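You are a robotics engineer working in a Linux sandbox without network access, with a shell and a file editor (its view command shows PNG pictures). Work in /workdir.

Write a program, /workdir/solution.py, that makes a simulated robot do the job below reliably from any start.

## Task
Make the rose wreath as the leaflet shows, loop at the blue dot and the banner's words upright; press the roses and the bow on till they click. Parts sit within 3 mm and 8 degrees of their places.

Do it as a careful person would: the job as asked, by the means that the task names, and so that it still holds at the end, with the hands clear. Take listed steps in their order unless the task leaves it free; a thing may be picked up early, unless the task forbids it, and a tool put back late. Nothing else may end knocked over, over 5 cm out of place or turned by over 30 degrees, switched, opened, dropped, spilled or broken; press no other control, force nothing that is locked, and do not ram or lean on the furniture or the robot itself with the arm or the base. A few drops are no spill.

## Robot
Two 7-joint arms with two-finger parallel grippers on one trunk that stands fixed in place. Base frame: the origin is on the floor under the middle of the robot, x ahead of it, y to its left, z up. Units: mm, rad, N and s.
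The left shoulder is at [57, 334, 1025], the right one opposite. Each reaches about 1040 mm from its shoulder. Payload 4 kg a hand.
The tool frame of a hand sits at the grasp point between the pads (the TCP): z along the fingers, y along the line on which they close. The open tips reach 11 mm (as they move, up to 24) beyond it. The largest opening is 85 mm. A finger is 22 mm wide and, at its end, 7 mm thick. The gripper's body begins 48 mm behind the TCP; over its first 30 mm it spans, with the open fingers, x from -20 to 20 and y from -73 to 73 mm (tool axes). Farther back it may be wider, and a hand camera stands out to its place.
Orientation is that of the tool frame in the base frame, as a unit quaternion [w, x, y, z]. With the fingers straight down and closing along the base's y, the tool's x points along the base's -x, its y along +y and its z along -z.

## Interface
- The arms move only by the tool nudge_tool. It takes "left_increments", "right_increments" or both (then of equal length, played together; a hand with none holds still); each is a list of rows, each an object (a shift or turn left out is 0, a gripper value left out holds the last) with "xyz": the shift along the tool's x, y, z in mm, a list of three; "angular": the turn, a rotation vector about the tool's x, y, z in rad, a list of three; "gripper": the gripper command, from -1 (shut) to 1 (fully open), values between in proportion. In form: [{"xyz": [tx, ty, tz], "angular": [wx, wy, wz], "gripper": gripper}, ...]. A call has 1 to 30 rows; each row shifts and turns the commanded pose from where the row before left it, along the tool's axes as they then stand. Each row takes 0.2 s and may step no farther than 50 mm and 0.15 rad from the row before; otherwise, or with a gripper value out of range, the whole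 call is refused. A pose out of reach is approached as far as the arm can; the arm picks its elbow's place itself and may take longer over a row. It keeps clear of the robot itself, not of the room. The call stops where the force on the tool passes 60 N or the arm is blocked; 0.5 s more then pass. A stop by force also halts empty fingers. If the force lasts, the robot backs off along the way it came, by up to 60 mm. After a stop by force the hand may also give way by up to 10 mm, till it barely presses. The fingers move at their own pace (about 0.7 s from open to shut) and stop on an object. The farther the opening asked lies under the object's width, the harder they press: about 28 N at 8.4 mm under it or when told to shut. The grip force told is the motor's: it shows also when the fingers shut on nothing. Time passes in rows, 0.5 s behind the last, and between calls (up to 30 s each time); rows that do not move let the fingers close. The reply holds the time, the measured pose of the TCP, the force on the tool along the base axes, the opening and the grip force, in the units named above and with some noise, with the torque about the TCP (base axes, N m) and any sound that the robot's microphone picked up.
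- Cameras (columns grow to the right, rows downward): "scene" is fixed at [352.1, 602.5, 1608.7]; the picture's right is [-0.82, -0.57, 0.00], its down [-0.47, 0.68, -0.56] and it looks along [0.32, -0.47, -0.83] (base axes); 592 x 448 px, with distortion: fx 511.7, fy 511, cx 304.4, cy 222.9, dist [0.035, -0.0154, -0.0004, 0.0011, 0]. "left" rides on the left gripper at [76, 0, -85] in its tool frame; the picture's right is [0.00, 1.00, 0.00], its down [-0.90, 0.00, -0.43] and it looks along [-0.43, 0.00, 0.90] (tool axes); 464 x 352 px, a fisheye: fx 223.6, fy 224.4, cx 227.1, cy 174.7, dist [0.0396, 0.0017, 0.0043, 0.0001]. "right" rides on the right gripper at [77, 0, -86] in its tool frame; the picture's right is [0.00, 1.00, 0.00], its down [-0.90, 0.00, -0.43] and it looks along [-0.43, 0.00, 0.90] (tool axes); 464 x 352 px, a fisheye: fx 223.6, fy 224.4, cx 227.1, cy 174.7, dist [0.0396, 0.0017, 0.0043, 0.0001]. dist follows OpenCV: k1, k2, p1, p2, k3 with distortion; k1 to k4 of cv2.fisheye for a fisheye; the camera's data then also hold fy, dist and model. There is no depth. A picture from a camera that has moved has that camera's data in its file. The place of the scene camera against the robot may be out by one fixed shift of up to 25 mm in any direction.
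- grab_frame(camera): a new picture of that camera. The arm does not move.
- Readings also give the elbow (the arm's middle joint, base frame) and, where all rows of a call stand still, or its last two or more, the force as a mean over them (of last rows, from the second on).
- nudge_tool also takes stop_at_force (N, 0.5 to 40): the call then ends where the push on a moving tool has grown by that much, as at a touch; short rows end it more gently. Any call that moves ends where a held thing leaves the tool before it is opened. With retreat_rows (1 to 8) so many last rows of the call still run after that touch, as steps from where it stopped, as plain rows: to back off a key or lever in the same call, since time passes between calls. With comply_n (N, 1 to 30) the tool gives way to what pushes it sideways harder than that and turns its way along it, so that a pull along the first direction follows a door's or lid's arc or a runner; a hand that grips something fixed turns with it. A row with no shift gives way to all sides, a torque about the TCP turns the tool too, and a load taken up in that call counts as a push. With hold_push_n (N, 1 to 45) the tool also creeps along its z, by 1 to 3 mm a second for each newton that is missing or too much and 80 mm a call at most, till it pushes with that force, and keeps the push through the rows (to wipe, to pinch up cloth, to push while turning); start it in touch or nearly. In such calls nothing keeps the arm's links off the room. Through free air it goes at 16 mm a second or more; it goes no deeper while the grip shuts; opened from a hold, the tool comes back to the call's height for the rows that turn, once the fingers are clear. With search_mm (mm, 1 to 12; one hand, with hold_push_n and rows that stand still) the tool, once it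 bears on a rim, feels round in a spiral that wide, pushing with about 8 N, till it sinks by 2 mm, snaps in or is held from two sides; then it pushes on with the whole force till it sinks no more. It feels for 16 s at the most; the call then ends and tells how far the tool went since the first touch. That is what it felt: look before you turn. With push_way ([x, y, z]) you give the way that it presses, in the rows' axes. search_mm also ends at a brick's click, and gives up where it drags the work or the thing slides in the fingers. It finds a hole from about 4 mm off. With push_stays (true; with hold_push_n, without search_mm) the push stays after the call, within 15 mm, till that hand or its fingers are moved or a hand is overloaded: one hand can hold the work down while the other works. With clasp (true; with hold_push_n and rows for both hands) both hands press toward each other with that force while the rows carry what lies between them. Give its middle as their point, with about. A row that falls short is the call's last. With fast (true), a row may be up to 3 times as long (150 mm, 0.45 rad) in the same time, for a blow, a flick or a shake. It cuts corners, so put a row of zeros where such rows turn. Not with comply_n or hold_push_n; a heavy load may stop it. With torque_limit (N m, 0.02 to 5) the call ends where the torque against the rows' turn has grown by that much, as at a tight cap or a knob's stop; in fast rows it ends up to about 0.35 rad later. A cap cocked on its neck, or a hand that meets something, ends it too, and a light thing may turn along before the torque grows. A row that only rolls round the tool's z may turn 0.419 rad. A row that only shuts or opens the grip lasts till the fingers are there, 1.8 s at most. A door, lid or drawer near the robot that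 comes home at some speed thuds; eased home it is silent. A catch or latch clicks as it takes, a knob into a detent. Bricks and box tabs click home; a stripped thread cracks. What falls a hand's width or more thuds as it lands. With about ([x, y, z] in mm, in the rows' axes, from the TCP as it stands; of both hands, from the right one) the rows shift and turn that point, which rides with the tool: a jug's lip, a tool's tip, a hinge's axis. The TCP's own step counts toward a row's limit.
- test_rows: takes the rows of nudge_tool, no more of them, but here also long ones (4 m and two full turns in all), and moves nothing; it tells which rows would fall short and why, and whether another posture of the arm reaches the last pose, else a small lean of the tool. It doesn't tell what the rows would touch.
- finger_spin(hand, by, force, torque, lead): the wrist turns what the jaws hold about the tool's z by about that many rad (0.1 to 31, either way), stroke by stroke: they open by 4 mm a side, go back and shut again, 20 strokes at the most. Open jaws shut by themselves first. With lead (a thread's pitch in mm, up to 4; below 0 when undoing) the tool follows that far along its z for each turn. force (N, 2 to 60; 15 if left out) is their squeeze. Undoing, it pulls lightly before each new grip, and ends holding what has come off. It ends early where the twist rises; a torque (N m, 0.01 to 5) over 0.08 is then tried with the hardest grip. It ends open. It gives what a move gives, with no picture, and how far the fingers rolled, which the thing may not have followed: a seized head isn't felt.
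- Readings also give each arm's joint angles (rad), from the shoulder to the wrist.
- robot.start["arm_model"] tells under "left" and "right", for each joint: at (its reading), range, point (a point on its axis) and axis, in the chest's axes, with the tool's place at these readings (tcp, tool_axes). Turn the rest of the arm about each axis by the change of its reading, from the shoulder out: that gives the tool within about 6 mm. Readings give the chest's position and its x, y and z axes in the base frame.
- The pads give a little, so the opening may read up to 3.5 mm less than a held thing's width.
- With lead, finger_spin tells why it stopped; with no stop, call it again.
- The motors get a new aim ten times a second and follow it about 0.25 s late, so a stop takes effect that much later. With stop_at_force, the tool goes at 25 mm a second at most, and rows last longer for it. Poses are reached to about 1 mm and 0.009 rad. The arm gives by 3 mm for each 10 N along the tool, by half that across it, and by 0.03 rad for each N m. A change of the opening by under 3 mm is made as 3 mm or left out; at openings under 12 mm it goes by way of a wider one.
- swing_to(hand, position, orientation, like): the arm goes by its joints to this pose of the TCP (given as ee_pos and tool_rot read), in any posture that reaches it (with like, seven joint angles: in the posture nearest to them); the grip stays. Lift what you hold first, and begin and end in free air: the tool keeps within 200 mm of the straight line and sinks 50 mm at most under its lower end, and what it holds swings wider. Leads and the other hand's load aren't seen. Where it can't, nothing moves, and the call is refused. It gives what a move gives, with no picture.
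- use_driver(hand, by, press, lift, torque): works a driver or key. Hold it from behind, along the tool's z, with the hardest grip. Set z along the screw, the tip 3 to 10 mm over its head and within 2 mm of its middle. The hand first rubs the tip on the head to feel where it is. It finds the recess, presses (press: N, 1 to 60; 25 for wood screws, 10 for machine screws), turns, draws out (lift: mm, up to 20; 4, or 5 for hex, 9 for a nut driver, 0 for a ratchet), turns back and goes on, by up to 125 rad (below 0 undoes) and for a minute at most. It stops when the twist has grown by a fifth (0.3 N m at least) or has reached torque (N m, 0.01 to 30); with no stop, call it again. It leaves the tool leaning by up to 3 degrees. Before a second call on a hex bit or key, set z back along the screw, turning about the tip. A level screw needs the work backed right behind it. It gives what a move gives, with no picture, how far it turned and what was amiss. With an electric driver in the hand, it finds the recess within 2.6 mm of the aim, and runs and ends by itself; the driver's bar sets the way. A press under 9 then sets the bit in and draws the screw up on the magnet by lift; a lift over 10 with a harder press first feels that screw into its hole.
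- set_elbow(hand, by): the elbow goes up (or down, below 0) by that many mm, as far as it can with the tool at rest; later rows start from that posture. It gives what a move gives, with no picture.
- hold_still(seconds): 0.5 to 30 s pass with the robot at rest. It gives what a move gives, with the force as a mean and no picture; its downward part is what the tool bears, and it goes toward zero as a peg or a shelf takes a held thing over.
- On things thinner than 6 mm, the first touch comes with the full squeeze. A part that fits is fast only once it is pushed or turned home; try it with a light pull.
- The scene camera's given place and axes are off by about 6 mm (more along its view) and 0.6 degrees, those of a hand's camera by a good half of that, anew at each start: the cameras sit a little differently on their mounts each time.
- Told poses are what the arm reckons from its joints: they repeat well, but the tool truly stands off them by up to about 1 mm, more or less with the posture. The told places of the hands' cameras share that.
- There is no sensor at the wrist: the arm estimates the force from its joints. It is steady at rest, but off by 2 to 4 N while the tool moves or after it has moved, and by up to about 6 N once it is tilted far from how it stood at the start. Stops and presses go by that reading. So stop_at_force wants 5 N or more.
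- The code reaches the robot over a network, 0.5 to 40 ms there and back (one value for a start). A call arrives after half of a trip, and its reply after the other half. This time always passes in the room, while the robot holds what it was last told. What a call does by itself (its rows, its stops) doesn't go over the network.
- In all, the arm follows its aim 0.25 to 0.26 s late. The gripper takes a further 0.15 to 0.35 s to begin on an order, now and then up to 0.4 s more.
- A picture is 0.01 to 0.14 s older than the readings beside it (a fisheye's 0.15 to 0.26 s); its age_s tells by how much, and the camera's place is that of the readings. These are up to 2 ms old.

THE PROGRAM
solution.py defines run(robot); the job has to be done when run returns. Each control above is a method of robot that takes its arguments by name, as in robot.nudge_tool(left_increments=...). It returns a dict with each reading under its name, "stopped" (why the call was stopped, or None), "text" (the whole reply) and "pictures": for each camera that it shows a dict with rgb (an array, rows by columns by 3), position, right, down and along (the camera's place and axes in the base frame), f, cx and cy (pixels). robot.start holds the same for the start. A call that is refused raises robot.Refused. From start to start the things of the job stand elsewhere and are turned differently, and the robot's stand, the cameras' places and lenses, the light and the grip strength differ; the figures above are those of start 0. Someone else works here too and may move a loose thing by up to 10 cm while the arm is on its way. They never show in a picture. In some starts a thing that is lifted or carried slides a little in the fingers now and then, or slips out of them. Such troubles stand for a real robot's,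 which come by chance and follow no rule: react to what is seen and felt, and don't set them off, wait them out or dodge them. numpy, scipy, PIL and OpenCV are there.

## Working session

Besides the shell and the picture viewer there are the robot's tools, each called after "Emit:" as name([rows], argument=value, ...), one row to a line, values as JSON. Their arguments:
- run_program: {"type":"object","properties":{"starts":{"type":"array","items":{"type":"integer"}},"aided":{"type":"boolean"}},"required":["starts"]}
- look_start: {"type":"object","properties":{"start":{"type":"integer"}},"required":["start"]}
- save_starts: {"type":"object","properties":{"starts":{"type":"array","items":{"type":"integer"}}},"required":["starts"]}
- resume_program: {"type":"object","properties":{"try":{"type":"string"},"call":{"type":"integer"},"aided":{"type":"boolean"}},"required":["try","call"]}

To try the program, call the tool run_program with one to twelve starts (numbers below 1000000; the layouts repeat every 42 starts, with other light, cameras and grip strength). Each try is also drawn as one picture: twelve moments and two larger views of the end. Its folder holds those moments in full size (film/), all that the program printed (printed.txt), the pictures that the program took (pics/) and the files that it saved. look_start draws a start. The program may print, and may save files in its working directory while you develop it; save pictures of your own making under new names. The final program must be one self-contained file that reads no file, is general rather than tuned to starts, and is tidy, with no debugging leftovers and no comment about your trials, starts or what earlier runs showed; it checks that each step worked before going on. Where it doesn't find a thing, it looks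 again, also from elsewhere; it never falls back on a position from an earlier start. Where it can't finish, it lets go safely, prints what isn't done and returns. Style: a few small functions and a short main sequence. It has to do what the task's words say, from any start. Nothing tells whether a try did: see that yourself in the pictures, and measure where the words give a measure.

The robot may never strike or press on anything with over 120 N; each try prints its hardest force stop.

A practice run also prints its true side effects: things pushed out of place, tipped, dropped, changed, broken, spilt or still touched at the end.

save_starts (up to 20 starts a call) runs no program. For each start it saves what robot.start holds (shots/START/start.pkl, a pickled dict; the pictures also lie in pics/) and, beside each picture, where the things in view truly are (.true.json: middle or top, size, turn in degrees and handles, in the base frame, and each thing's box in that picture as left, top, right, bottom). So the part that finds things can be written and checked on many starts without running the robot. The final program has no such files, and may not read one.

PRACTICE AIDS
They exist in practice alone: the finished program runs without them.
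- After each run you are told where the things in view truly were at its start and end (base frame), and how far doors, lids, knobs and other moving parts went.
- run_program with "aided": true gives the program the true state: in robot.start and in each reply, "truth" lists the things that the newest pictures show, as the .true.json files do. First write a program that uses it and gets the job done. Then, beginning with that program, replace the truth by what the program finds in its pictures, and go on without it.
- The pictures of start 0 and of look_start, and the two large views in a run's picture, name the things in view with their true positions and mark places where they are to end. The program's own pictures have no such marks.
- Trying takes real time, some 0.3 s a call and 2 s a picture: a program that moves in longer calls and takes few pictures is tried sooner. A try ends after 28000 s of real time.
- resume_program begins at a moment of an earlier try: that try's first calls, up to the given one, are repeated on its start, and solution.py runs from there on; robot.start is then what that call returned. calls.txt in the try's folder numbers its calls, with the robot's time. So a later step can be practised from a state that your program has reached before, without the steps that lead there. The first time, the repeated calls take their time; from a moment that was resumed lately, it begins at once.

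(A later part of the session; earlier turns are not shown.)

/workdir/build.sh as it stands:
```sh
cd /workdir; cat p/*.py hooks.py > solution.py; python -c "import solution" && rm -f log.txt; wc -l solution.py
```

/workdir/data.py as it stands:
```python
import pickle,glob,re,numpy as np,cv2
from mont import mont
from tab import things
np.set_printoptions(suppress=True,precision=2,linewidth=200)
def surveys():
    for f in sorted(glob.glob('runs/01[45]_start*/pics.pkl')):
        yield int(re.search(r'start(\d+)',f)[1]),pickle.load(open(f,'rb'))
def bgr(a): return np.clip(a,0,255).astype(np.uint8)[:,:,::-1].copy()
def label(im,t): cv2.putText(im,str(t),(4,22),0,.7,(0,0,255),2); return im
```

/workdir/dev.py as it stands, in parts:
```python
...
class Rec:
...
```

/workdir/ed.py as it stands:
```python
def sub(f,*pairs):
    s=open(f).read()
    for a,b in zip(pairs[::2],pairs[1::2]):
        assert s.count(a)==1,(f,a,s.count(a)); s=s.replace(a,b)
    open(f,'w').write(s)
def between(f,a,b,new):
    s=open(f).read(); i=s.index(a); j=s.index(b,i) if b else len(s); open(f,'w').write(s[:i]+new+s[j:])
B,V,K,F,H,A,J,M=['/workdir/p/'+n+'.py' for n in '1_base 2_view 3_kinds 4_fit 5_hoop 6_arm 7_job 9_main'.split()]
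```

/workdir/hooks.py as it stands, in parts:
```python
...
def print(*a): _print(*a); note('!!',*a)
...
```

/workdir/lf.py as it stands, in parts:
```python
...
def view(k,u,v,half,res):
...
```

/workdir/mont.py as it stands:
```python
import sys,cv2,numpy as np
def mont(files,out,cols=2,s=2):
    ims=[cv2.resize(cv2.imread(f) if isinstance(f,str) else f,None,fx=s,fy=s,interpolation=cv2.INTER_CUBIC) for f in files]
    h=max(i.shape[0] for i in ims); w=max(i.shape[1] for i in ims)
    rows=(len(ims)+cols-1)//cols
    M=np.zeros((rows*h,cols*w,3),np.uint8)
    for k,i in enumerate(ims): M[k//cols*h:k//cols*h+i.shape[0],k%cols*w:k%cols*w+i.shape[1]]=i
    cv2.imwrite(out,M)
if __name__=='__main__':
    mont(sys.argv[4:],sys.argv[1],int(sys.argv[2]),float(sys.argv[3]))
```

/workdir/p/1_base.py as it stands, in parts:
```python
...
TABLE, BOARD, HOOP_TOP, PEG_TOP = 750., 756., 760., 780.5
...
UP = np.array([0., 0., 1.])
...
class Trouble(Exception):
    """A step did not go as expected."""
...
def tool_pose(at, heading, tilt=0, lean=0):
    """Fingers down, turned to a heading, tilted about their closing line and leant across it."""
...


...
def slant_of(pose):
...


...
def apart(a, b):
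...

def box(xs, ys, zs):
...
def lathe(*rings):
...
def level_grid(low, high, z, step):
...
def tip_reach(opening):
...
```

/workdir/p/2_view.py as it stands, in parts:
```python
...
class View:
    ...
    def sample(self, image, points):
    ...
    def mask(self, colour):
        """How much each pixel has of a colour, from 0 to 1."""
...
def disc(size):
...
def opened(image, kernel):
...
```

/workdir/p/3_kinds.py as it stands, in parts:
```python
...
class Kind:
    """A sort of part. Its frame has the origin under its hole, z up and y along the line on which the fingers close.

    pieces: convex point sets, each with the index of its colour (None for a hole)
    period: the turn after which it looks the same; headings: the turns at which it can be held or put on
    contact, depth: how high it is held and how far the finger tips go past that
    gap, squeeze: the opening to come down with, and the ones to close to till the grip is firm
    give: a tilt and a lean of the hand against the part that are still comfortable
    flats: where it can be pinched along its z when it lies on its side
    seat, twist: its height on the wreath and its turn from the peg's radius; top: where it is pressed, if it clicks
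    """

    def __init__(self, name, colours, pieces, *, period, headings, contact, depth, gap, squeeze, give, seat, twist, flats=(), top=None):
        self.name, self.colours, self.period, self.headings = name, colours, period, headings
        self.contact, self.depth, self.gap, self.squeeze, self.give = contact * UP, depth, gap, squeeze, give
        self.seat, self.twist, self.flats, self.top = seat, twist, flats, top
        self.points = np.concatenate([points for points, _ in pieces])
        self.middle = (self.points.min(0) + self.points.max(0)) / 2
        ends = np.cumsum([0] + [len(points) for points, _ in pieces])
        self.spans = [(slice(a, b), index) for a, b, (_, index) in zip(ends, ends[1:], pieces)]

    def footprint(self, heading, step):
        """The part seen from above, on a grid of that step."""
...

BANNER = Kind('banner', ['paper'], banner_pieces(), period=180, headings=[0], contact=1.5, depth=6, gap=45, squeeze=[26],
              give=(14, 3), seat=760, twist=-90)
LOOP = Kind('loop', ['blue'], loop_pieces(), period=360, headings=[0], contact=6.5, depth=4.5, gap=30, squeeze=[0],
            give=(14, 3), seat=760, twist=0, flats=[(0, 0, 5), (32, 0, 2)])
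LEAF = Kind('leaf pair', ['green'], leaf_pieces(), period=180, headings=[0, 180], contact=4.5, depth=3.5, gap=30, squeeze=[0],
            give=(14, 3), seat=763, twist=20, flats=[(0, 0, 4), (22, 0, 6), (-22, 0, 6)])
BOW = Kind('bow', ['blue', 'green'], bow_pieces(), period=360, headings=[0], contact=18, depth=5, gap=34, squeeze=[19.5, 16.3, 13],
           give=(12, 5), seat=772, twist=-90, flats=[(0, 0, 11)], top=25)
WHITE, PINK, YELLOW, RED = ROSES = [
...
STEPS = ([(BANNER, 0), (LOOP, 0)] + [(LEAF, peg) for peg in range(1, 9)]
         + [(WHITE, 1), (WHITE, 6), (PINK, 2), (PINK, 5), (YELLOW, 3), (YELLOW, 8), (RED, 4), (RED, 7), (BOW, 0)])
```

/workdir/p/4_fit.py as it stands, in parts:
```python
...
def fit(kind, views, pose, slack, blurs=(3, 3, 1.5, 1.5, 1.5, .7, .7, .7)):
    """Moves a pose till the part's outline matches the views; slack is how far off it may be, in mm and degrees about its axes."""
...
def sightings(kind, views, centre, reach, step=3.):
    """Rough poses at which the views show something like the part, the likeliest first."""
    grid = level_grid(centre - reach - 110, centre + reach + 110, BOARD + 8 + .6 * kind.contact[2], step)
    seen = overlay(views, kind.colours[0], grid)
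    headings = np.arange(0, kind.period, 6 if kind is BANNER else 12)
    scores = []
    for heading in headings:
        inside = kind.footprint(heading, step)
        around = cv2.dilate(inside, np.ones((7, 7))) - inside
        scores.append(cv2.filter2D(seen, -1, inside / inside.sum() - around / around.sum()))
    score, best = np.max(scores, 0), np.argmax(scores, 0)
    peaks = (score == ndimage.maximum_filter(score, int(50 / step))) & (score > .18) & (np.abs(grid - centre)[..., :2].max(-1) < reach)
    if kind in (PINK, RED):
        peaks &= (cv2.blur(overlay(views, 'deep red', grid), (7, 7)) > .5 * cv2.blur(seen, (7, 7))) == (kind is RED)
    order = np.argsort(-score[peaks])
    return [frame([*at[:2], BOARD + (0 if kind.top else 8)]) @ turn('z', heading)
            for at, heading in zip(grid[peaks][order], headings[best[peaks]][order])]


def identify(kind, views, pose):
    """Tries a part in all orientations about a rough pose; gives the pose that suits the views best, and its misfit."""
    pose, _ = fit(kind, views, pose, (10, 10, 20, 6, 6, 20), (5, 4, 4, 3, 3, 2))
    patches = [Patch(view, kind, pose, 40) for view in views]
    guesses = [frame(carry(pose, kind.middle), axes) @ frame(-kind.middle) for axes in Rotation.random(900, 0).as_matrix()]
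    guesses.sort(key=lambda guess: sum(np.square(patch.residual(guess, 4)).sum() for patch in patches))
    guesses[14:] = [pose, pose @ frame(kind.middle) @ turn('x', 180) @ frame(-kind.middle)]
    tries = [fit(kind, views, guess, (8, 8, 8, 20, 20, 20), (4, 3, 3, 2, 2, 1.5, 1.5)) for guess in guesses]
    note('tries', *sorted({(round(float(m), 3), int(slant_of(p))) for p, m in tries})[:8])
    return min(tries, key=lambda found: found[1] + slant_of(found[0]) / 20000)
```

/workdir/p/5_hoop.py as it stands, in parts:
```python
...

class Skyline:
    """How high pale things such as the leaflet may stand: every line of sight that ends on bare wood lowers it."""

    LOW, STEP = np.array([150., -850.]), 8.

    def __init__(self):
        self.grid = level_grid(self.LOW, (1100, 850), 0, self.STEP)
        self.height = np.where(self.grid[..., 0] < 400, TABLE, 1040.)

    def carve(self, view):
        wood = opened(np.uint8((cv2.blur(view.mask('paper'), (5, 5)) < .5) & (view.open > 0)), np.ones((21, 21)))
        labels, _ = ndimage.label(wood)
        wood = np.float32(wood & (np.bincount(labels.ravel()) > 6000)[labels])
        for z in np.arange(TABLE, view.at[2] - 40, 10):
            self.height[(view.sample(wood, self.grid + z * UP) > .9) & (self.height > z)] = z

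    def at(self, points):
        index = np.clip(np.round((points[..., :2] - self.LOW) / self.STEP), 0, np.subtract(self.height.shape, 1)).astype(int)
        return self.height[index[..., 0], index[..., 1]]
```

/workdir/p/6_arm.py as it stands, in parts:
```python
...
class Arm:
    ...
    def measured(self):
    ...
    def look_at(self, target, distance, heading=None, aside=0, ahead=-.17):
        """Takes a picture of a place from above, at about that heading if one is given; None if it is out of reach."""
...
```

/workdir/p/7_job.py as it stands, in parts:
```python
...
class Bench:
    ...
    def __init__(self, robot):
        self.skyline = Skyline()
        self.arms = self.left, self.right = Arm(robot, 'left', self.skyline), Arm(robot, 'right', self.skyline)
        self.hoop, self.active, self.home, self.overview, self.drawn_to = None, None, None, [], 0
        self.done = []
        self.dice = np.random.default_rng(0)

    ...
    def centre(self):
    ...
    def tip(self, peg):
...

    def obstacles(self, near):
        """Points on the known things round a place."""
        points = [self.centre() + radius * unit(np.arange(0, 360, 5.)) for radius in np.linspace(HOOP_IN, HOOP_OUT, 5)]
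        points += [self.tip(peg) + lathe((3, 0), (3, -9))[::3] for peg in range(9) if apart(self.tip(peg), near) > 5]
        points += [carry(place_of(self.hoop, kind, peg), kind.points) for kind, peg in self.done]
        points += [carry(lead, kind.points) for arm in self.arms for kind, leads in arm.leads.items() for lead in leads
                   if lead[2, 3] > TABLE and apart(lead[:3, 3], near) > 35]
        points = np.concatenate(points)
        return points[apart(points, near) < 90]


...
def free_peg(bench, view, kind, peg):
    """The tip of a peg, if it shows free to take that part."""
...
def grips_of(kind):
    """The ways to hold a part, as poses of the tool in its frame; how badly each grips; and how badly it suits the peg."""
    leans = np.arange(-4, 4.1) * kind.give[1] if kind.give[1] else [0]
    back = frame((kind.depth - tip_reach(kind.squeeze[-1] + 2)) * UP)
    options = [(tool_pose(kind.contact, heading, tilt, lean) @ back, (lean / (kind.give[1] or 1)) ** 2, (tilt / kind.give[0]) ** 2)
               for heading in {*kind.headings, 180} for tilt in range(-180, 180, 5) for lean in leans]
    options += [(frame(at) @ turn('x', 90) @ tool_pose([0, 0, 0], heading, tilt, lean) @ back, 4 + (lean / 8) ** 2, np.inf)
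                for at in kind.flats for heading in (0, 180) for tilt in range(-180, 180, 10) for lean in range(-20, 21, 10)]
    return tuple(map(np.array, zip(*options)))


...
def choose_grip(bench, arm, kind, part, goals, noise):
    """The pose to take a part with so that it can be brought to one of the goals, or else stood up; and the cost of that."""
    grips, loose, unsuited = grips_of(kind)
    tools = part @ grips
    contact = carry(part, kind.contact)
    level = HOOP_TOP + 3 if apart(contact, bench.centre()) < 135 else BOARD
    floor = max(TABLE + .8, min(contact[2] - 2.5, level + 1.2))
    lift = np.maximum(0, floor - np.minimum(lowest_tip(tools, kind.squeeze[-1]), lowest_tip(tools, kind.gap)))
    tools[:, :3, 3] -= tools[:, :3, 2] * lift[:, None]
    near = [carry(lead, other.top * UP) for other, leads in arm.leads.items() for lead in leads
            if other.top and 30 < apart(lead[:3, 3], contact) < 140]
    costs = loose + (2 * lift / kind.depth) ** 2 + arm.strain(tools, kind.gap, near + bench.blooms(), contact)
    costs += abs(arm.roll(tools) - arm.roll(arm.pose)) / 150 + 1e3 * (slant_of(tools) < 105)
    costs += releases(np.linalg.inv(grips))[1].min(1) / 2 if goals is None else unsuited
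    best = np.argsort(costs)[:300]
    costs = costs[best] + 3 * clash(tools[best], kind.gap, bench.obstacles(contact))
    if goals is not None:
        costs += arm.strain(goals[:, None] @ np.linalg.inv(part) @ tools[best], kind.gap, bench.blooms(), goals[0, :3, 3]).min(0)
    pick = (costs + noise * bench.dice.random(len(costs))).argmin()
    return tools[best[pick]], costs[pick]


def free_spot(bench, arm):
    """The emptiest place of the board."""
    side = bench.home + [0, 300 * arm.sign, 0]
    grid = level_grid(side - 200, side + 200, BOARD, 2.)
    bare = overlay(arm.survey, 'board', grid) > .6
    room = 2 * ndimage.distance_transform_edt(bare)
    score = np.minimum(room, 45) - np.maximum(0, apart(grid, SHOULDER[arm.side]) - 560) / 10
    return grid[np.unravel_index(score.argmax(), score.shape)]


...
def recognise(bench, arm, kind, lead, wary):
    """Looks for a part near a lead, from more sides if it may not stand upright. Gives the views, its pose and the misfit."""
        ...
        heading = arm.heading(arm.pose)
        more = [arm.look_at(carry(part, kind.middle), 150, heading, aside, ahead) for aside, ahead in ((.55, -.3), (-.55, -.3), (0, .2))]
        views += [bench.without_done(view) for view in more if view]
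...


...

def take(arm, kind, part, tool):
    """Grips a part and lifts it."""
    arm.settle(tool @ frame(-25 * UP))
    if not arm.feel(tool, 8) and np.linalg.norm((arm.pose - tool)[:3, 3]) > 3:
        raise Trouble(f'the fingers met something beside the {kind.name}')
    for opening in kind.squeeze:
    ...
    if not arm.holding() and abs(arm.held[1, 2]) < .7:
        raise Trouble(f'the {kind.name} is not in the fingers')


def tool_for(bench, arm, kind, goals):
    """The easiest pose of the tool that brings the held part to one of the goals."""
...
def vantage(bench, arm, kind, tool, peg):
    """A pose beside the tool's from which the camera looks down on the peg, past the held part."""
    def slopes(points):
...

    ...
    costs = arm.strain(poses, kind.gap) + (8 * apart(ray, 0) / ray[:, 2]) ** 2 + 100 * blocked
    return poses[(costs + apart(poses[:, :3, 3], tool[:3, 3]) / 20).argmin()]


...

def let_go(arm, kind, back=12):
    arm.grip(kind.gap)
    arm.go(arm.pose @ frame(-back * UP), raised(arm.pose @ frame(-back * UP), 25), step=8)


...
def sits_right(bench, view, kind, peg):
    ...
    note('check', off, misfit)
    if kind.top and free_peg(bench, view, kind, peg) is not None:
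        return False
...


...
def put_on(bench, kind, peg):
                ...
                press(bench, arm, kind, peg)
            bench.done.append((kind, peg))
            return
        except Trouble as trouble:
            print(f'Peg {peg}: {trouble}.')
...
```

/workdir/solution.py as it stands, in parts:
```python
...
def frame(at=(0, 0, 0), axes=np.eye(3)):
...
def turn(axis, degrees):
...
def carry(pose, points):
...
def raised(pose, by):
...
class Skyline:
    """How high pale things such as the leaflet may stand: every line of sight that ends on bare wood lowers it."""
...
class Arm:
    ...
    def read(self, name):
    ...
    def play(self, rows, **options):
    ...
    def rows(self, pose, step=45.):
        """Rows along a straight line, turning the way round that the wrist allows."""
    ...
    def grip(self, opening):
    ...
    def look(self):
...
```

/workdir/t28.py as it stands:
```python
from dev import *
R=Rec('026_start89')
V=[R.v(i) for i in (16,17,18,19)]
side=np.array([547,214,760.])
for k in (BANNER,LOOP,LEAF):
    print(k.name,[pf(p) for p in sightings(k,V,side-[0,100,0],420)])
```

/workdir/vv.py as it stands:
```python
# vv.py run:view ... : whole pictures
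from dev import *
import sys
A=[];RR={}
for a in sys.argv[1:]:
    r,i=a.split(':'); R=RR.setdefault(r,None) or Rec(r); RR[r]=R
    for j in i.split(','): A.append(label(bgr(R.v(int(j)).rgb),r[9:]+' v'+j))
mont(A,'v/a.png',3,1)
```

```bash
cd /workdir && cat p/*.py > solution.py && cat >> solution.py <<'E'

def note(*a): print(*a)
def run(robot):
    arm=Arm(robot,'left',Skyline()); k=[0]
    def snap(t):
        v=arm.look(); cv2.imwrite('s%02d.png'%k[0],np.uint8(v.raw[...,::-1])); k[0]+=1; print(t,arm.read('ee_pos'),arm.read('force'))
    arm.grip(30); snap('open30'); p=arm.pose; at=carry(p,np.array([0,-7.5,20.]))
    about=lambda ax,a: p@frame([0,-7.5,20])@turn(ax,a)@frame([0,7.5,-20])
    arm.play(arm.rows(raised(p,-3),1)+arm.rows(p)+[{}]); snap('down')
    arm.play(arm.rows(about('z',25))+[{}]); snap('z+'); arm.play(arm.rows(p))
    arm.play(arm.rows(about('z',-25))+[{}]); snap('z-'); arm.play(arm.rows(p))
    arm.play(arm.rows(p@frame([-10,0,0]),3)+[{}]); snap('x-'); arm.play(arm.rows(p,3))
    arm.play(arm.rows(about('y',20))+[{}]); snap('y+'); arm.play(arm.rows(p))
    arm.play(arm.rows(about('y',-20))+[{}]); snap('y-'); arm.play(arm.rows(p))
    arm.play(arm.rows(raised(p,8))+[{}]); snap('up')
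E

```

```text
(no output)
```

Emit:
resume_program(try="026_start90", call=292)

```text
start 90: the program ran to its end; ended at 448 s after 21 calls; force stops 0; side effects: none; picture: runs/028_start90/film.png
truly, at the start (base frame, mm): wreath hoop middle [696.0, 66.0, 765.0], turned -88.0 degrees; greeting banner middle [790.0, 350.0, 769.0], turned -93.0 degrees; hanging loop middle [692.0, 266.0, 769.0], turned 177.0 degrees; leaf pair middle [585.0, 452.0, 768.0], turned -93.0 degrees; leaf pair middle [580.0, 360.0, 768.0], turned -93.0 degrees; leaf pair middle [576.0, 268.0, 768.0], turned -93.0 degrees; leaf pair middle [643.0, 449.0, 768.0], turned -93.0 degrees; leaf pair middle [638.0, 357.0, 768.0], turned -93.0 degrees; leaf pair middle [634.0, 265.0, 768.0], turned -93.0 degrees; leaf pair middle [701.0, 446.0, 768.0], turned -93.0 degrees; leaf pair middle [696.0, 355.0, 768.0], turned -93.0 degrees; wreath rose middle [730.0, -236.0, 774.0], turned -94.0 degrees; wreath rose middle [553.0, -158.0, 774.0], turned -7.0 degrees; wreath rose middle [829.0, -256.0, 774.0], turned 110.0 degrees; wreath rose middle [604.0, -380.0, 774.0], turned -13.0 degrees; wreath rose middle [696.0, -402.0, 765.0], turned -124.0 degrees
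truly, at the end (base frame, mm): wreath hoop middle [614.0, 73.0, 765.0], turned -89.0 degrees; greeting banner middle [631.0, 74.0, 761.0], turned -89.0 degrees; hanging loop middle [726.0, 75.0, 765.0], turned -89.0 degrees; leaf pair middle [526.0, 103.0, 767.0], turned -10.0 degrees; leaf pair middle [581.0, 360.0, 768.0], turned -52.0 degrees; leaf pair middle [685.0, 134.0, 767.0], turned -120.0 degrees; leaf pair middle [643.0, 450.0, 768.0], turned -85.0 degrees; leaf pair middle [567.0, 153.0, 767.0], turned -39.0 degrees; leaf pair middle [634.0, 265.0, 768.0], turned -93.0 degrees; leaf pair middle [629.0, 165.0, 767.0], turned -85.0 degrees; leaf pair middle [696.0, 355.0, 768.0], turned -93.0 degrees; wreath rose middle [730.0, -236.0, 774.0], turned -94.0 degrees; wreath rose middle [553.0, -158.0, 774.0], turned -7.0 degrees; wreath rose middle [829.0, -256.0, 774.0], turned 110.0 degrees; wreath rose middle [604.0, -380.0, 774.0], turned -13.0 degrees; wreath rose middle [696.0, -402.0, 765.0], turned -124.0 degrees
open30 [526.4  96.1 788.7] [-2.  -1.2 -0.7]
down [526.6  96.3 788.7] [-1.3 -1.2 -0.9]
z+ [523.2  98.  789.2] [-0.9 -1.1 -0.2]
z- [530.   96.7 788.5] [ 0.  -1.4 -1.3]
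x- [517.   98.4 790.1] [ 0.4 -1.8 -1.9]
y+ [519.1  97.4 788. ] [ 1.3 -1.3 -2.5]
y- [532.6  95.2 787. ] [ 0.  -0.1  1.5]
up [525.8  96.3 797.4] [ 0.1 -1.3 -0.5]
```

```bash
cd /workdir && python -c "
from data import *
import cv2
A=[cv2.resize(cv2.imread('runs/028_start90/s%02d.png'%i)[130:290,147:307],None,fx=2,fy=2,interpolation=cv2.INTER_CUBIC) for i in range(8)]
mont(A,'v/a.png',4,1)"
```

```text
(no output)
```

View /workdir/v/a.png

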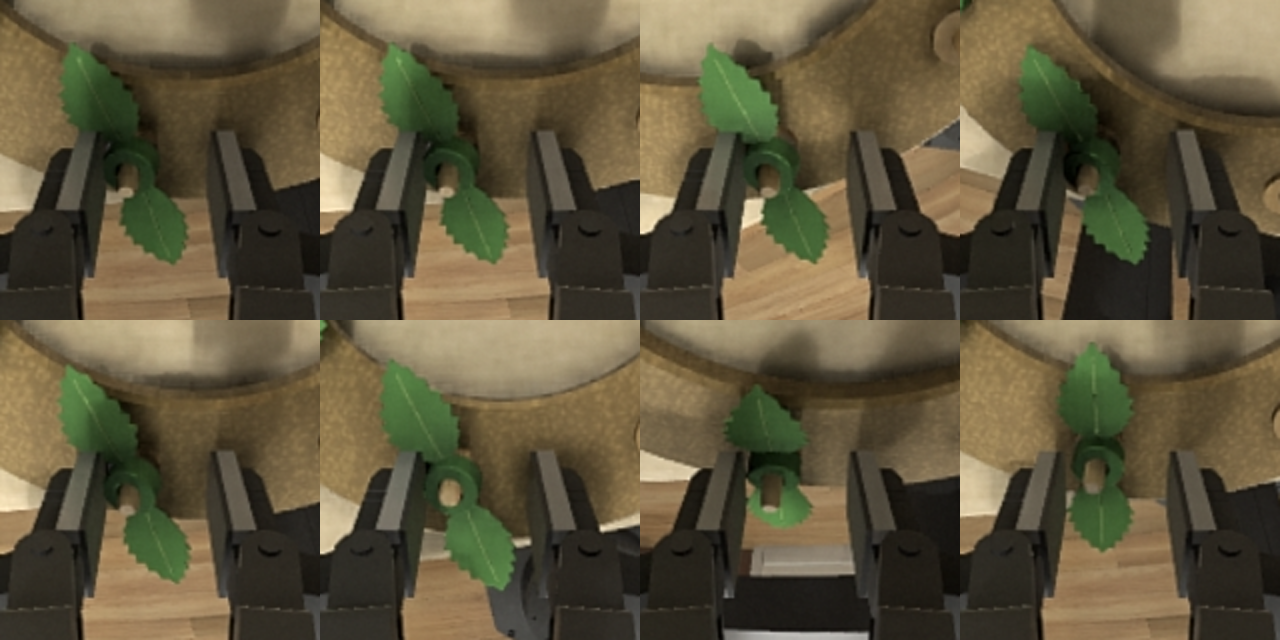

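```bash
cd /workdir && awk '{c=substr($1,2)+0} c>=812 && c<=896' runs/026_start113/log.txt | grep "view\|event" | cut -c1-170; ls runs/026_start113/ runs/026_start113/film | head -30; grep -n "^81[5-7] \|^83[4-6] " runs/026_start113/calls.txt
```

```text
c815    view 192 right [818.9 -502.6 878.9] [-41.3 -19.8 -22.8]
c817    event stopped in row 4 (right hand): the held thing left the tool; the commanded pose is now the measured one None 
c820    view 193 right [619.9 -101.9 958.8] [-55.8 -0.1 0.1]
c822    view 194 right [715.9 -117.7 863.4] [-55.8 -8.3 -5.6]
c825    view 195 right [581.1 -339.0 919.6] [-55.9 -0.0 0.0]
c827    view 196 right [725.1 -316.0 923.8] [-56.0 -8.2 -5.8]
c829    view 197 right [726.0 -475.8 923.5] [-56.0 -8.4 -5.8]
c831    view 198 right [581.9 -499.3 920.4] [-55.9 -0.3 0.0]
c834    view 199 right [820.9 -497.3 880.1] [-56.2 -24.8 -16.8]
c835    event stopped in row 4 (right hand): the force on the tool passed its limit at 60 N (the readings are from after the stop); the commanded pose is now the measured
c839    view 200 right [618.4 -100.8 958.3] [-56.3 -0.1 -0.2]
c841    view 201 right [715.0 -117.8 864.3] [-56.1 -8.5 -5.5]
c844    view 202 right [786.0 -572.7 873.6] [-56.1 -16.5 -11.5]
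c846    view 203 right [780.5 -567.5 831.0] [-56.0 -16.7 -11.4]
c849    view 204 right [768.7 -482.7 833.3] [-295.9 26.9 -13.2]
c851    view 205 right [739.7 -495.2 823.5] [-191.1 0.0 -0.2]
c854    view 206 right [452.2 -677.4 869.0] [-191.1 0.1 -0.2]
c856    view 207 right [462.5 -623.6 810.8] [-191.1 0.1 -0.2]
c858    view 208 right [463.1 -795.2 815.8] [-176.2 -0.7 10.1]
c860    view 209 right [372.1 -690.3 810.7] [-191.2 -0.0 -0.2]
c863    view 210 right [528.3 -303.7 920.0] [-191.2 -0.0 -0.3]
c865    view 211 right [688.0 -303.5 919.8] [-191.1 -0.0 -0.1]
c867    view 212 right [688.8 -464.1 919.4] [-191.2 -0.0 -0.1]
c869    view 213 right [528.5 -464.2 919.9] [-191.2 -0.0 -0.1]
c872    view 214 right [821.0 -502.8 878.9] [-56.3 -25.0 -16.7]
c874    view 215 right [779.5 -563.3 834.4] [-55.9 -16.4 -11.4]
c877    view 216 right [767.3 -478.3 835.1] [-296.0 27.1 -13.3]
c879    view 217 right [738.3 -490.0 826.9] [-191.2 -0.1 0.1]
c881    view 218 right [822.8 -486.9 810.2] [-84.4 -28.5 -12.5]
c891    event stopped in row 11 (right hand): the force on the tool changed by as much as was asked; the commanded pose now lies on the row's line, as far along as the to
c896    view 219 right [527.6 -487.5 870.1] [-123.2 -0.1 -0.1]
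runs/026_start113/:
calls.txt
film
film.png
log.txt
pics
printed.txt
rec.pkl
solution.py

runs/026_start113/film:
00_0s.png
01_56s.png
02_92s.png
03_148s.png
04_214s.png
05_334s.png
06_460s.png
07_668s.png
08_781s.png
09_964s.png
10_1128s.png
11_1382s.png
815:815 1171.0 s grab_frame
816:816 1174.1 s nudge_tool
817:817 1175.3 s nudge_tool
834:834 1196.5 s grab_frame
835:835 1198.1 s nudge_tool
836:836 1199.5 s nudge_tool
```

```bash
cd /workdir && python vv.py 026_start113:192,199,202,203,204,205
```

```text
(no output)
```

View /workdir/v/a.png

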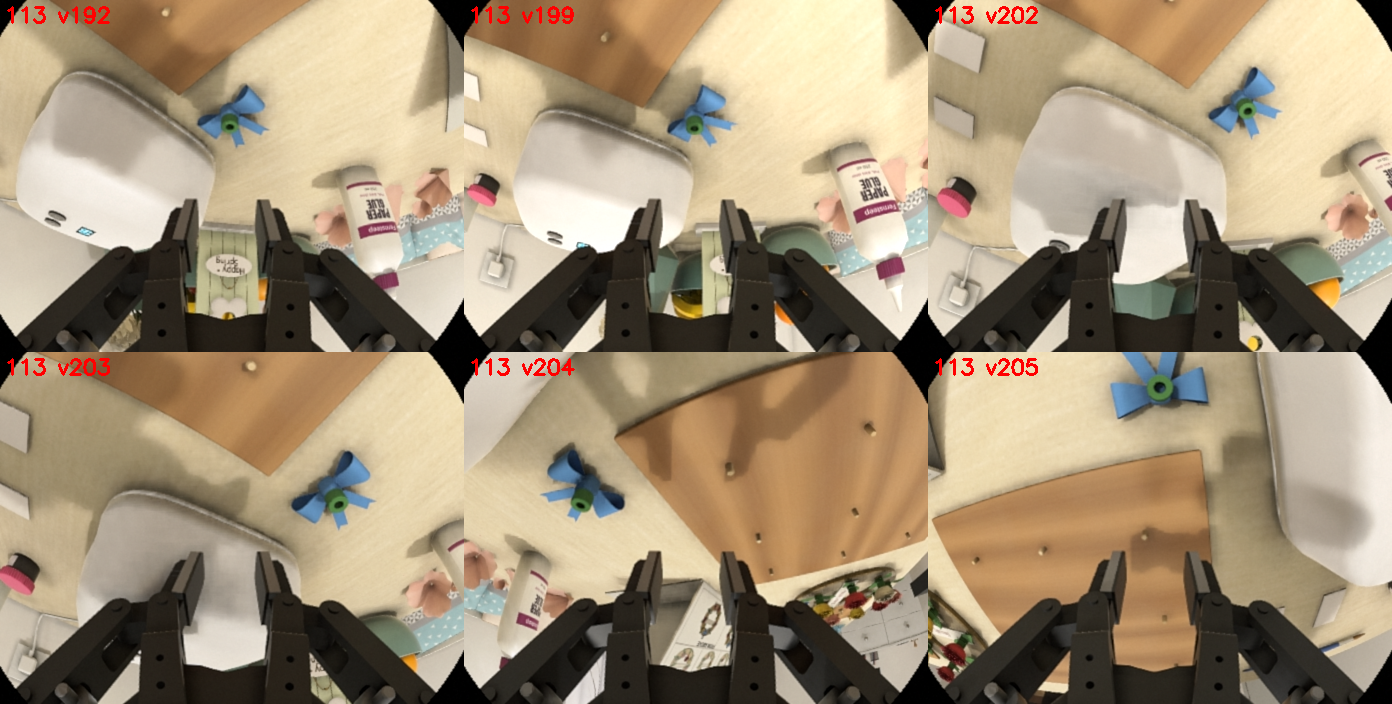

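```bash
cd /workdir && cat > t29.py <<'E'
from dev import *
import sys
def sky(h):
    im=cv2.applyColorMap(np.uint8(np.clip((h-750)/290*255,0,255)),cv2.COLORMAP_JET)[::-1,::-1]
    return cv2.resize(im,None,fx=3,fy=3,interpolation=cv2.INTER_NEAREST)
R=Rec('026_start113')
S=Skyline(); S.height=R.sky
print(S.at(level_grid((740,-680),(900,-500),0,16)).astype(int)-750)
A=[sky(R.sky)]
for i in (199,197):
    v=R.v(i); wood = opened(np.uint8((cv2.blur(v.mask('paper'), (5, 5)) < .5) & (v.open > 0)), np.ones((21, 21)))
    labels, _ = ndimage.label(wood); wood = np.float32(wood & (np.bincount(labels.ravel()) > 6000)[labels])
    A.append(bgr(v.rgb*(1-wood[...,None]*[0,.5,.5])))
A[0]=cv2.resize(A[0],(632,352))
cv2.imwrite('v/a.png',np.hstack(A))
E
python t29.py
```

```text
[[290 290 290 290   0   0   0   0   0   0   0   0]
 [290 290 290 290   0   0   0   0   0   0   0   0]
 [290 290 290 290 290   0   0   0   0   0   0   0]
 [290 290 290 290 290   0   0   0   0   0   0   0]
 [290 290 290 290 290 290   0   0   0   0   0   0]
 [290 290 290 290 290 290   0   0   0   0   0   0]
 [290 290 290 290 290   0   0   0   0   0   0   0]
 [290 290 290 290   0   0   0   0   0   0   0   0]
 [290 290 290 290   0   0   0   0   0   0   0   0]
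 [290 290 290   0   0   0   0   0   0   0   0   0]]
```

View /workdir/v/a.png

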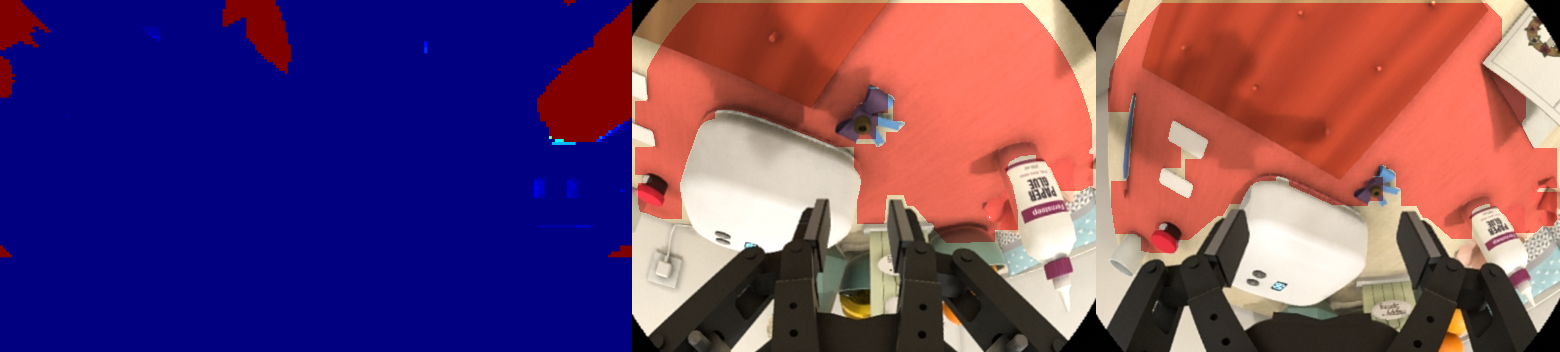

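```bash
cd /workdir && cat > t29.py <<'E'
from dev import *
import sys,time
def sky(h):
    im=cv2.applyColorMap(np.uint8(np.clip((h-750)/290*255,0,255)),cv2.COLORMAP_JET)[::-1,::-1]
    return cv2.resize(im,None,fx=2,fy=2,interpolation=cv2.INTER_NEAREST)
class Sky2(Skyline):
    LEVELS=np.arange(TABLE,1000,10)
    def __init__(s):
        super().__init__(); s.votes=np.zeros(s.height.shape+(len(s.LEVELS),),np.float32); s.top=s.height.copy()
    def carve(s,view):
        wood = opened(np.uint8((cv2.blur(view.mask('paper'), (5, 5)) < .5) & (view.open > 0)), np.ones((21, 21)))
        labels, _ = ndimage.label(wood)
        wood = np.float32(wood & (np.bincount(labels.ravel()) > 6000)[labels])
        vote=np.where(wood,1,-W*view.open*cv2.blur(view.mask('paper'),(5,5))).astype(np.float32)
        for k,z in enumerate(s.LEVELS[s.LEVELS<view.at[2]-40]): s.votes[...,k]+=view.sample(vote,s.grid+z*UP)
        clear=(s.votes>0)&(ndimage.minimum_filter1d(s.votes,7,origin=-3)>=0)
        s.height=np.where(clear.any(-1),s.LEVELS[clear.argmax(-1)],1040.); s.height=np.minimum(s.height,s.top)
A=[]
for run in ('026_start113','026_start89','024_start96'):
    R=Rec(run); A.append(label(sky(R.sky),run))
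    idx=[i for i,d in enumerate(R.views) if R.v(i).tool[2,3]>845]
    for W,n in ((.5,22),(.5,999)):
        S=Sky2()
        for i in idx[:n]: S.carve(R.v(i))
        A.append(label(sky(S.height),'%.1f %d'%(W,n)))
        if run[-3:]=='113' and n>99: print(S.at(level_grid((740,-680),(900,-500),0,16)).astype(int)-750)
mont(A,'v/a.png',3,1)
E
time python t29.py
```

```text
[[290 290 290 290 290 290 290 190 190   0   0   0]
 [290 290 290 290 290 290 290 290 290   0   0   0]
 [290 290 290 290 290 290 290 290 290   0   0   0]
 [290 290 290 290 290 290 290 290 290 290   0   0]
 [290 290 290 290 290 290 290 290 290 290   0   0]
 [290 290 290 290 290 290 290 290 290 290   0   0]
 [290 290 290 290 290 290 290 290 130   0   0   0]
 [290 290 290 290 290 290 290 290   0   0   0  30]
 [290 290 290 290 290 290 290   0   0   0   0  20]
 [290 290 290 290 290 290   0   0   0   0   0   0]]
real	0m18.312s
user	0m16.830s
sys	0m1.646s
```

View /workdir/v/a.png

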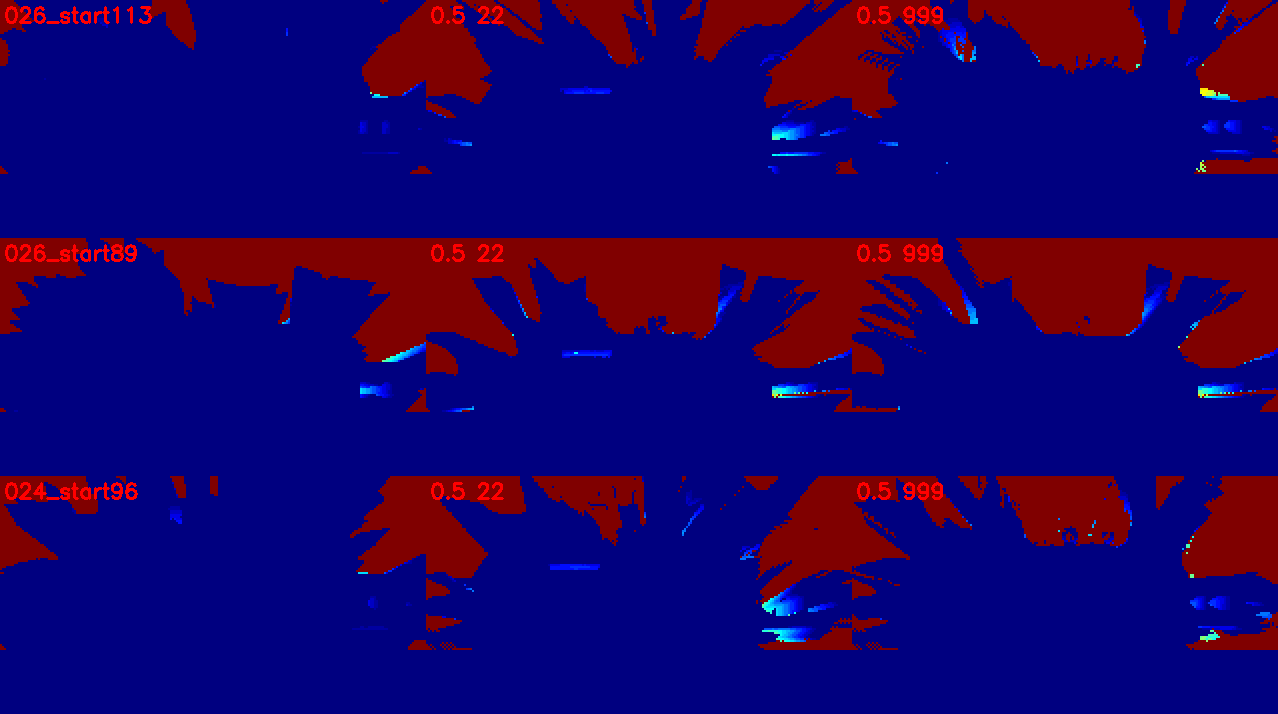

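```bash
cd /workdir && cat > e1.py <<'E'
from ed import *
between(H,'class Skyline:',None,'''class Skyline:
    """How high pale things such as the leaflet may stand: lines of sight that end on bare wood vote for free air."""

    LOW, STEP, LEVELS = np.array([150., -850.]), 8., np.arange(TABLE, 1000, 10)

    def __init__(self):
        self.grid = level_grid(self.LOW, (1100, 850), 0, self.STEP)
        self.votes = np.zeros(self.grid.shape[:2] + self.LEVELS.shape)
        self.height = np.where(self.grid[..., 0] < 400, TABLE, 1040.)

    def carve(self, view):
        pale = cv2.blur(view.mask('paper'), (5, 5))
        labels, _ = ndimage.label(opened(np.uint8((pale < .5) & (view.open > 0)), np.ones((21, 21))))
        vote = np.float32(np.where((labels > 0) & (np.bincount(labels.ravel()) > 6000)[labels], 1, -.5 * pale * view.open))
        for level, z in enumerate(self.LEVELS[self.LEVELS < view.at[2] - 40]):
            self.votes[..., level] += view.sample(vote, self.grid + z * UP)
        free = (self.votes > 0) & (ndimage.minimum_filter1d(self.votes, 7, origin=-3) >= 0) | (self.grid[..., :1] < 400)
        self.height = np.where(free.any(-1), self.LEVELS[free.argmax(-1)], 1040.)

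    def at(self, points):
        index = np.clip(np.round((points[..., :2] - self.LOW) / self.STEP), 0, np.subtract(self.height.shape, 1)).astype(int)
        return self.height[index[..., 0], index[..., 1]]


''')
between(F,"    order = np.argsort(-score[peaks])",'def identify','''    found = []
    for i, j in np.argwhere(peaks)[np.argsort(-score[peaks])]:
        inside = kind.footprint(headings[best[i, j]], step)
        cells = tuple(np.clip(np.argwhere(inside) + [i, j] - len(inside) // 2, 0, np.subtract(seen.shape, 1)).T)
        if seen[cells].mean() > .6 * score[i, j]:
            found.append(frame([*grid[i, j, :2], BOARD + (0 if kind.top else 8)]) @ turn('z', headings[best[i, j]]))
            for shift in product((-2, 0, 2), repeat=2):
                seen[tuple(np.clip(np.add(cells, np.c_[list(shift)]), 0, len(seen) - 1))] = 0
    return found


''')
E
python - <<'E'
import sys; sys.path.insert(0,'/workdir')
from ed import *
s=open('/workdir/e1.py').read()
s=s[:s.index("between(F,")]
exec(s)
between(F,"    order = np.argsort(-score[peaks])",'def identify','''    found = []
    for i, j in np.argwhere(peaks)[np.argsort(-score[peaks])]:
        peak = np.zeros_like(seen)
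        peak[i, j] = 1
        covered = cv2.dilate(peak, kind.footprint(headings[best[i, j]], step)[::-1, ::-1])
        if seen[covered > 0].mean() > .7 * score[i, j]:  # else it is mostly a part that has been found already
            found.append(frame([*grid[i, j, :2], BOARD + (0 if kind.top else 8)]) @ turn('z', headings[best[i, j]]))
            seen *= 1 - cv2.dilate(covered, disc(5))
    return found


''')
sub(K,"    flats: where it can be pinched along its z when it lies on its side\n","    spots: where else it can be pinched, along its y or z, to be moved or stood up; stand: what it is laid out on\n",
"seat, twist, flats=(), top=None):","seat, twist,\n                 spots=(), stand=(), top=None):",
"self.seat, self.twist, self.flats, self.top = seat, twist, flats, top","self.seat, self.twist, self.spots, self.stand, self.top = seat, twist, spots, stand, top",
"BANNER = Kind(","PIN = lathe((6.5, 0), (2.5, 14))\nBANNER = Kind(",
"seat=760, twist=-90)","seat=760, twist=-90, stand=box((-49, -41, 41, 49), range(-20, 21, 10), (0,)))",
"flats=[(0, 0, 5), (32, 0, 2)])","spots=[(0, 0, 5), (32, 0, 2)], stand=np.r_[PIN, box((29, 36), (-16, 0, 16), (0,))])",
"flats=[(0, 0, 4), (22, 0, 6), (-22, 0, 6)])","spots=[(0, 0, 4), (22, 0, 6), (-22, 0, 6)], stand=PIN)",
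"flats=[(0, 0, 11)]","spots=[(0, 0, 11)]")
sub(J,"        self.done = []\n","        self.done, self.stands, self.bumps = [], [], []\n",
"""        points += [carry(lead, kind.points) for arm in self.arms for kind, leads in arm.leads.items() for lead in leads
                   if lead[2, 3] > TABLE and apart(lead[:3, 3], near) > 35]
        points = np.concatenate(points)
""","""        points += [carry(lead, kind.points) for kind, lead in self.waiting() if apart(lead[:3, 3], near) > 35]
        points = np.concatenate(points + self.stands + self.bumps)
""",
"    def obstacles(self, near):","""    def waiting(self):
        \"\"\"The parts that are still to be put on, with the poses at which they were sighted.\"\"\"
        to_come = [kind for kind, _ in STEPS[len(self.done) + 1:]]
        return [(kind, lead) for arm in self.arms for kind, leads in arm.leads.items()
                for lead in [lead for lead in leads if lead[2, 3] > TABLE][:to_come.count(kind)]]

    def obstacles(self, near):""",
"""    options += [(frame(at) @ turn('x', 90) @ tool_pose([0, 0, 0], heading, tilt, lean) @ back, 4 + (lean / 8) ** 2, np.inf)
                for at in kind.flats for heading in (0, 180) for tilt in range(-180, 180, 10) for lean in range(-20, 21, 10)]""",
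"""    options += [(frame(at) @ turn('x', roll) @ tool_pose([0, 0, 0], heading, tilt, lean) @ back, 4 + (lean / 8) ** 2, np.inf)
                for at, roll, heading, tilt, lean in product(kind.spots, (0, 90), (0, 180), range(-180, 180, 10), range(-20, 21, 10))]""",
"""    near = [carry(lead, other.top * UP) for other, leads in arm.leads.items() for lead in leads
            if other.top and 30 < apart(lead[:3, 3], contact) < 140]""",
"""    near = [carry(lead, other.top * UP) for other, lead in bench.waiting() if other.top and 30 < apart(lead[:3, 3], contact) < 140]""",
"""    room = 2 * ndimage.distance_transform_edt(bare)
""","""    for point in np.concatenate(bench.stands + [np.zeros((1, 3))]):
        bare[apart(grid, point) < 3] = False
    room = 2 * ndimage.distance_transform_edt(bare)
""",
"more = [arm.look_at(carry(part, kind.middle), 150, heading, aside, ahead) for aside, ahead in ((.55, -.3), (-.55, -.3), (0, .2))]",
"more = [arm.look_at(carry(part, kind.middle), 165, heading + by, ahead=-.35) for by in (90, 180, 270)]",
"def take(arm, kind, part, tool):","def take(bench, arm, kind, part, tool):",
"""        raise Trouble(f'the fingers met something beside""","""        bench.bumps.append(carry(arm.measured(), box((0,), (-kind.gap / 2 - 4, kind.gap / 2 + 4), (tip_reach(kind.gap),))))
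        raise Trouble(f'the fingers met something beside""",
"""        raise Trouble(f'the {kind.name} is not in the fingers')
""","""        raise Trouble(f'the {kind.name} is not in the fingers')
    if len(kind.stand) and slant_of(part) < 5 and part[2, 3] > BOARD + 4 and apart(part[:3, 3], bench.centre()) > 135:
        bench.stands.append(carry(part, kind.stand))
""",
"take(arm, kind, part, tool)\n        arm.leads","take(bench, arm, kind, part, tool)\n        arm.leads",
"            bench.done.append((kind, peg))\n","            bench.done.append((kind, peg))\n            bench.bumps.clear()\n",
"""    if kind.top and free_peg(""","""    if kind.top and (misfit > .2 or apart(off[:3, 3], 0) > 2.5) and free_peg(""",
"""def let_go(arm, kind, back=12):
    arm.grip(kind.gap)
""","""def clings(arm, kind):
    \"\"\"Whether a part has gone along with one of the opening fingers.\"\"\"
    view = arm.look()
    seen, misfit = fit(kind, [view], view.tool @ arm.held, (3, 8, 2, 4, 4, 15))
    note('clings', np.linalg.inv(view.tool) @ seen, misfit)
    return misfit < .3 and abs(carry(np.linalg.inv(view.tool) @ seen, kind.contact)[1]) > 5


def let_go(arm, kind, back=12):
    \"\"\"Opens the fingers and draws back; a leaf that is caught on a finger is rocked loose first.\"\"\"
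    arm.grip(kind.gap)
    pose, tips = arm.pose, frame(tip_reach(kind.gap) * UP)
    for rock in (-20, 20, -28, 28):
        if kind is LEAF and slant_of(pose @ arm.held) < 18 and clings(arm, kind):
            arm.play(arm.rows(raised(pose @ tips @ turn('y', rock) @ np.linalg.inv(tips), 1)) + arm.rows(pose) + [{}])
        else:
            break
""")
E
rm e1.py; sh build.sh; python t28.py
```

```text
1355 solution.py
banner ['<635.0 205.0 764.0|90 0.0 0.0>', '<146.0 -23.0 764.0|138 0.0 0.0>', '<278.0 -161.0 764.0|126 0.0 0.0>', '<746.0 -221.0 764.0|90 0.0 0.0>', '<158.0 49.0 764.0|12 0.0 0.0>', '<149.0 139.0 764.0|144 0.0 0.0>', '<746.0 -104.0 764.0|90 0.0 0.0>', '<803.0 -59.0 764.0|144 0.0 0.0>', '<827.0 -146.0 764.0|102 0.0 0.0>', '<842.0 -38.0 764.0|120 0.0 0.0>', '<806.0 13.0 764.0|36 0.0 0.0>', '<788.0 -242.0 764.0|120 0.0 0.0>', '<332.0 -149.0 764.0|90 0.0 0.0>', '<227.0 -14.0 764.0|90 0.0 0.0>', '<824.0 109.0 764.0|6 0.0 0.0>', '<230.0 64.0 764.0|90 0.0 0.0>', '<227.0 313.0 764.0|90 0.0 0.0>', '<305.0 88.0 764.0|66 0.0 0.0>', '<332.0 184.0 764.0|90 0.0 0.0>', '<182.0 352.0 764.0|90 0.0 0.0>', '<152.0 220.0 764.0|24 0.0 0.0>']
loop ['<539.0 136.0 764.0|-84 0.0 0.0>', '<782.0 16.0 764.0|108 0.0 0.0>', '<620.0 -68.0 764.0|0 0.0 0.0>', '<815.0 -152.0 764.0|120 0.0 0.0>', '<824.0 -44.0 764.0|120 0.0 0.0>']
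leaf pair ['<425.0 298.0 764.0|96 0.0 0.0>', '<542.0 298.0 764.0|96 0.0 0.0>', '<425.0 205.0 764.0|96 0.0 0.0>', '<425.0 115.0 764.0|84 0.0 0.0>', '<542.0 205.0 764.0|96 0.0 0.0>', '<482.0 205.0 764.0|84 0.0 0.0>', '<482.0 112.0 764.0|84 0.0 0.0>', '<482.0 298.0 764.0|96 0.0 0.0>', '<674.0 406.0 764.0|120 0.0 0.0>']
```

```bash
cd /workdir && python - <<'E'
from ed import *
sub(J,'''    """A pose beside the tool's from which the camera looks down on the peg, past the held part."""''',
'''    """A pose beside the tool's from which the camera looks down on the peg, past the held part, which stays over the table."""''',
"""    return poses[(costs + apart(poses[:, :3, 3], tool[:3, 3]) / 20).argmin()]""",
"""    costs += np.maximum(0, min(bench.tip(peg)[0], arm.board[:, 0].min() + 15) - (poses @ arm.held)[:, 0, 3])
    return poses[(costs + apart(poses[:, :3, 3], tool[:3, 3]) / 20).argmin()]""")
E
sh build.sh
```

```text
1356 solution.py
```

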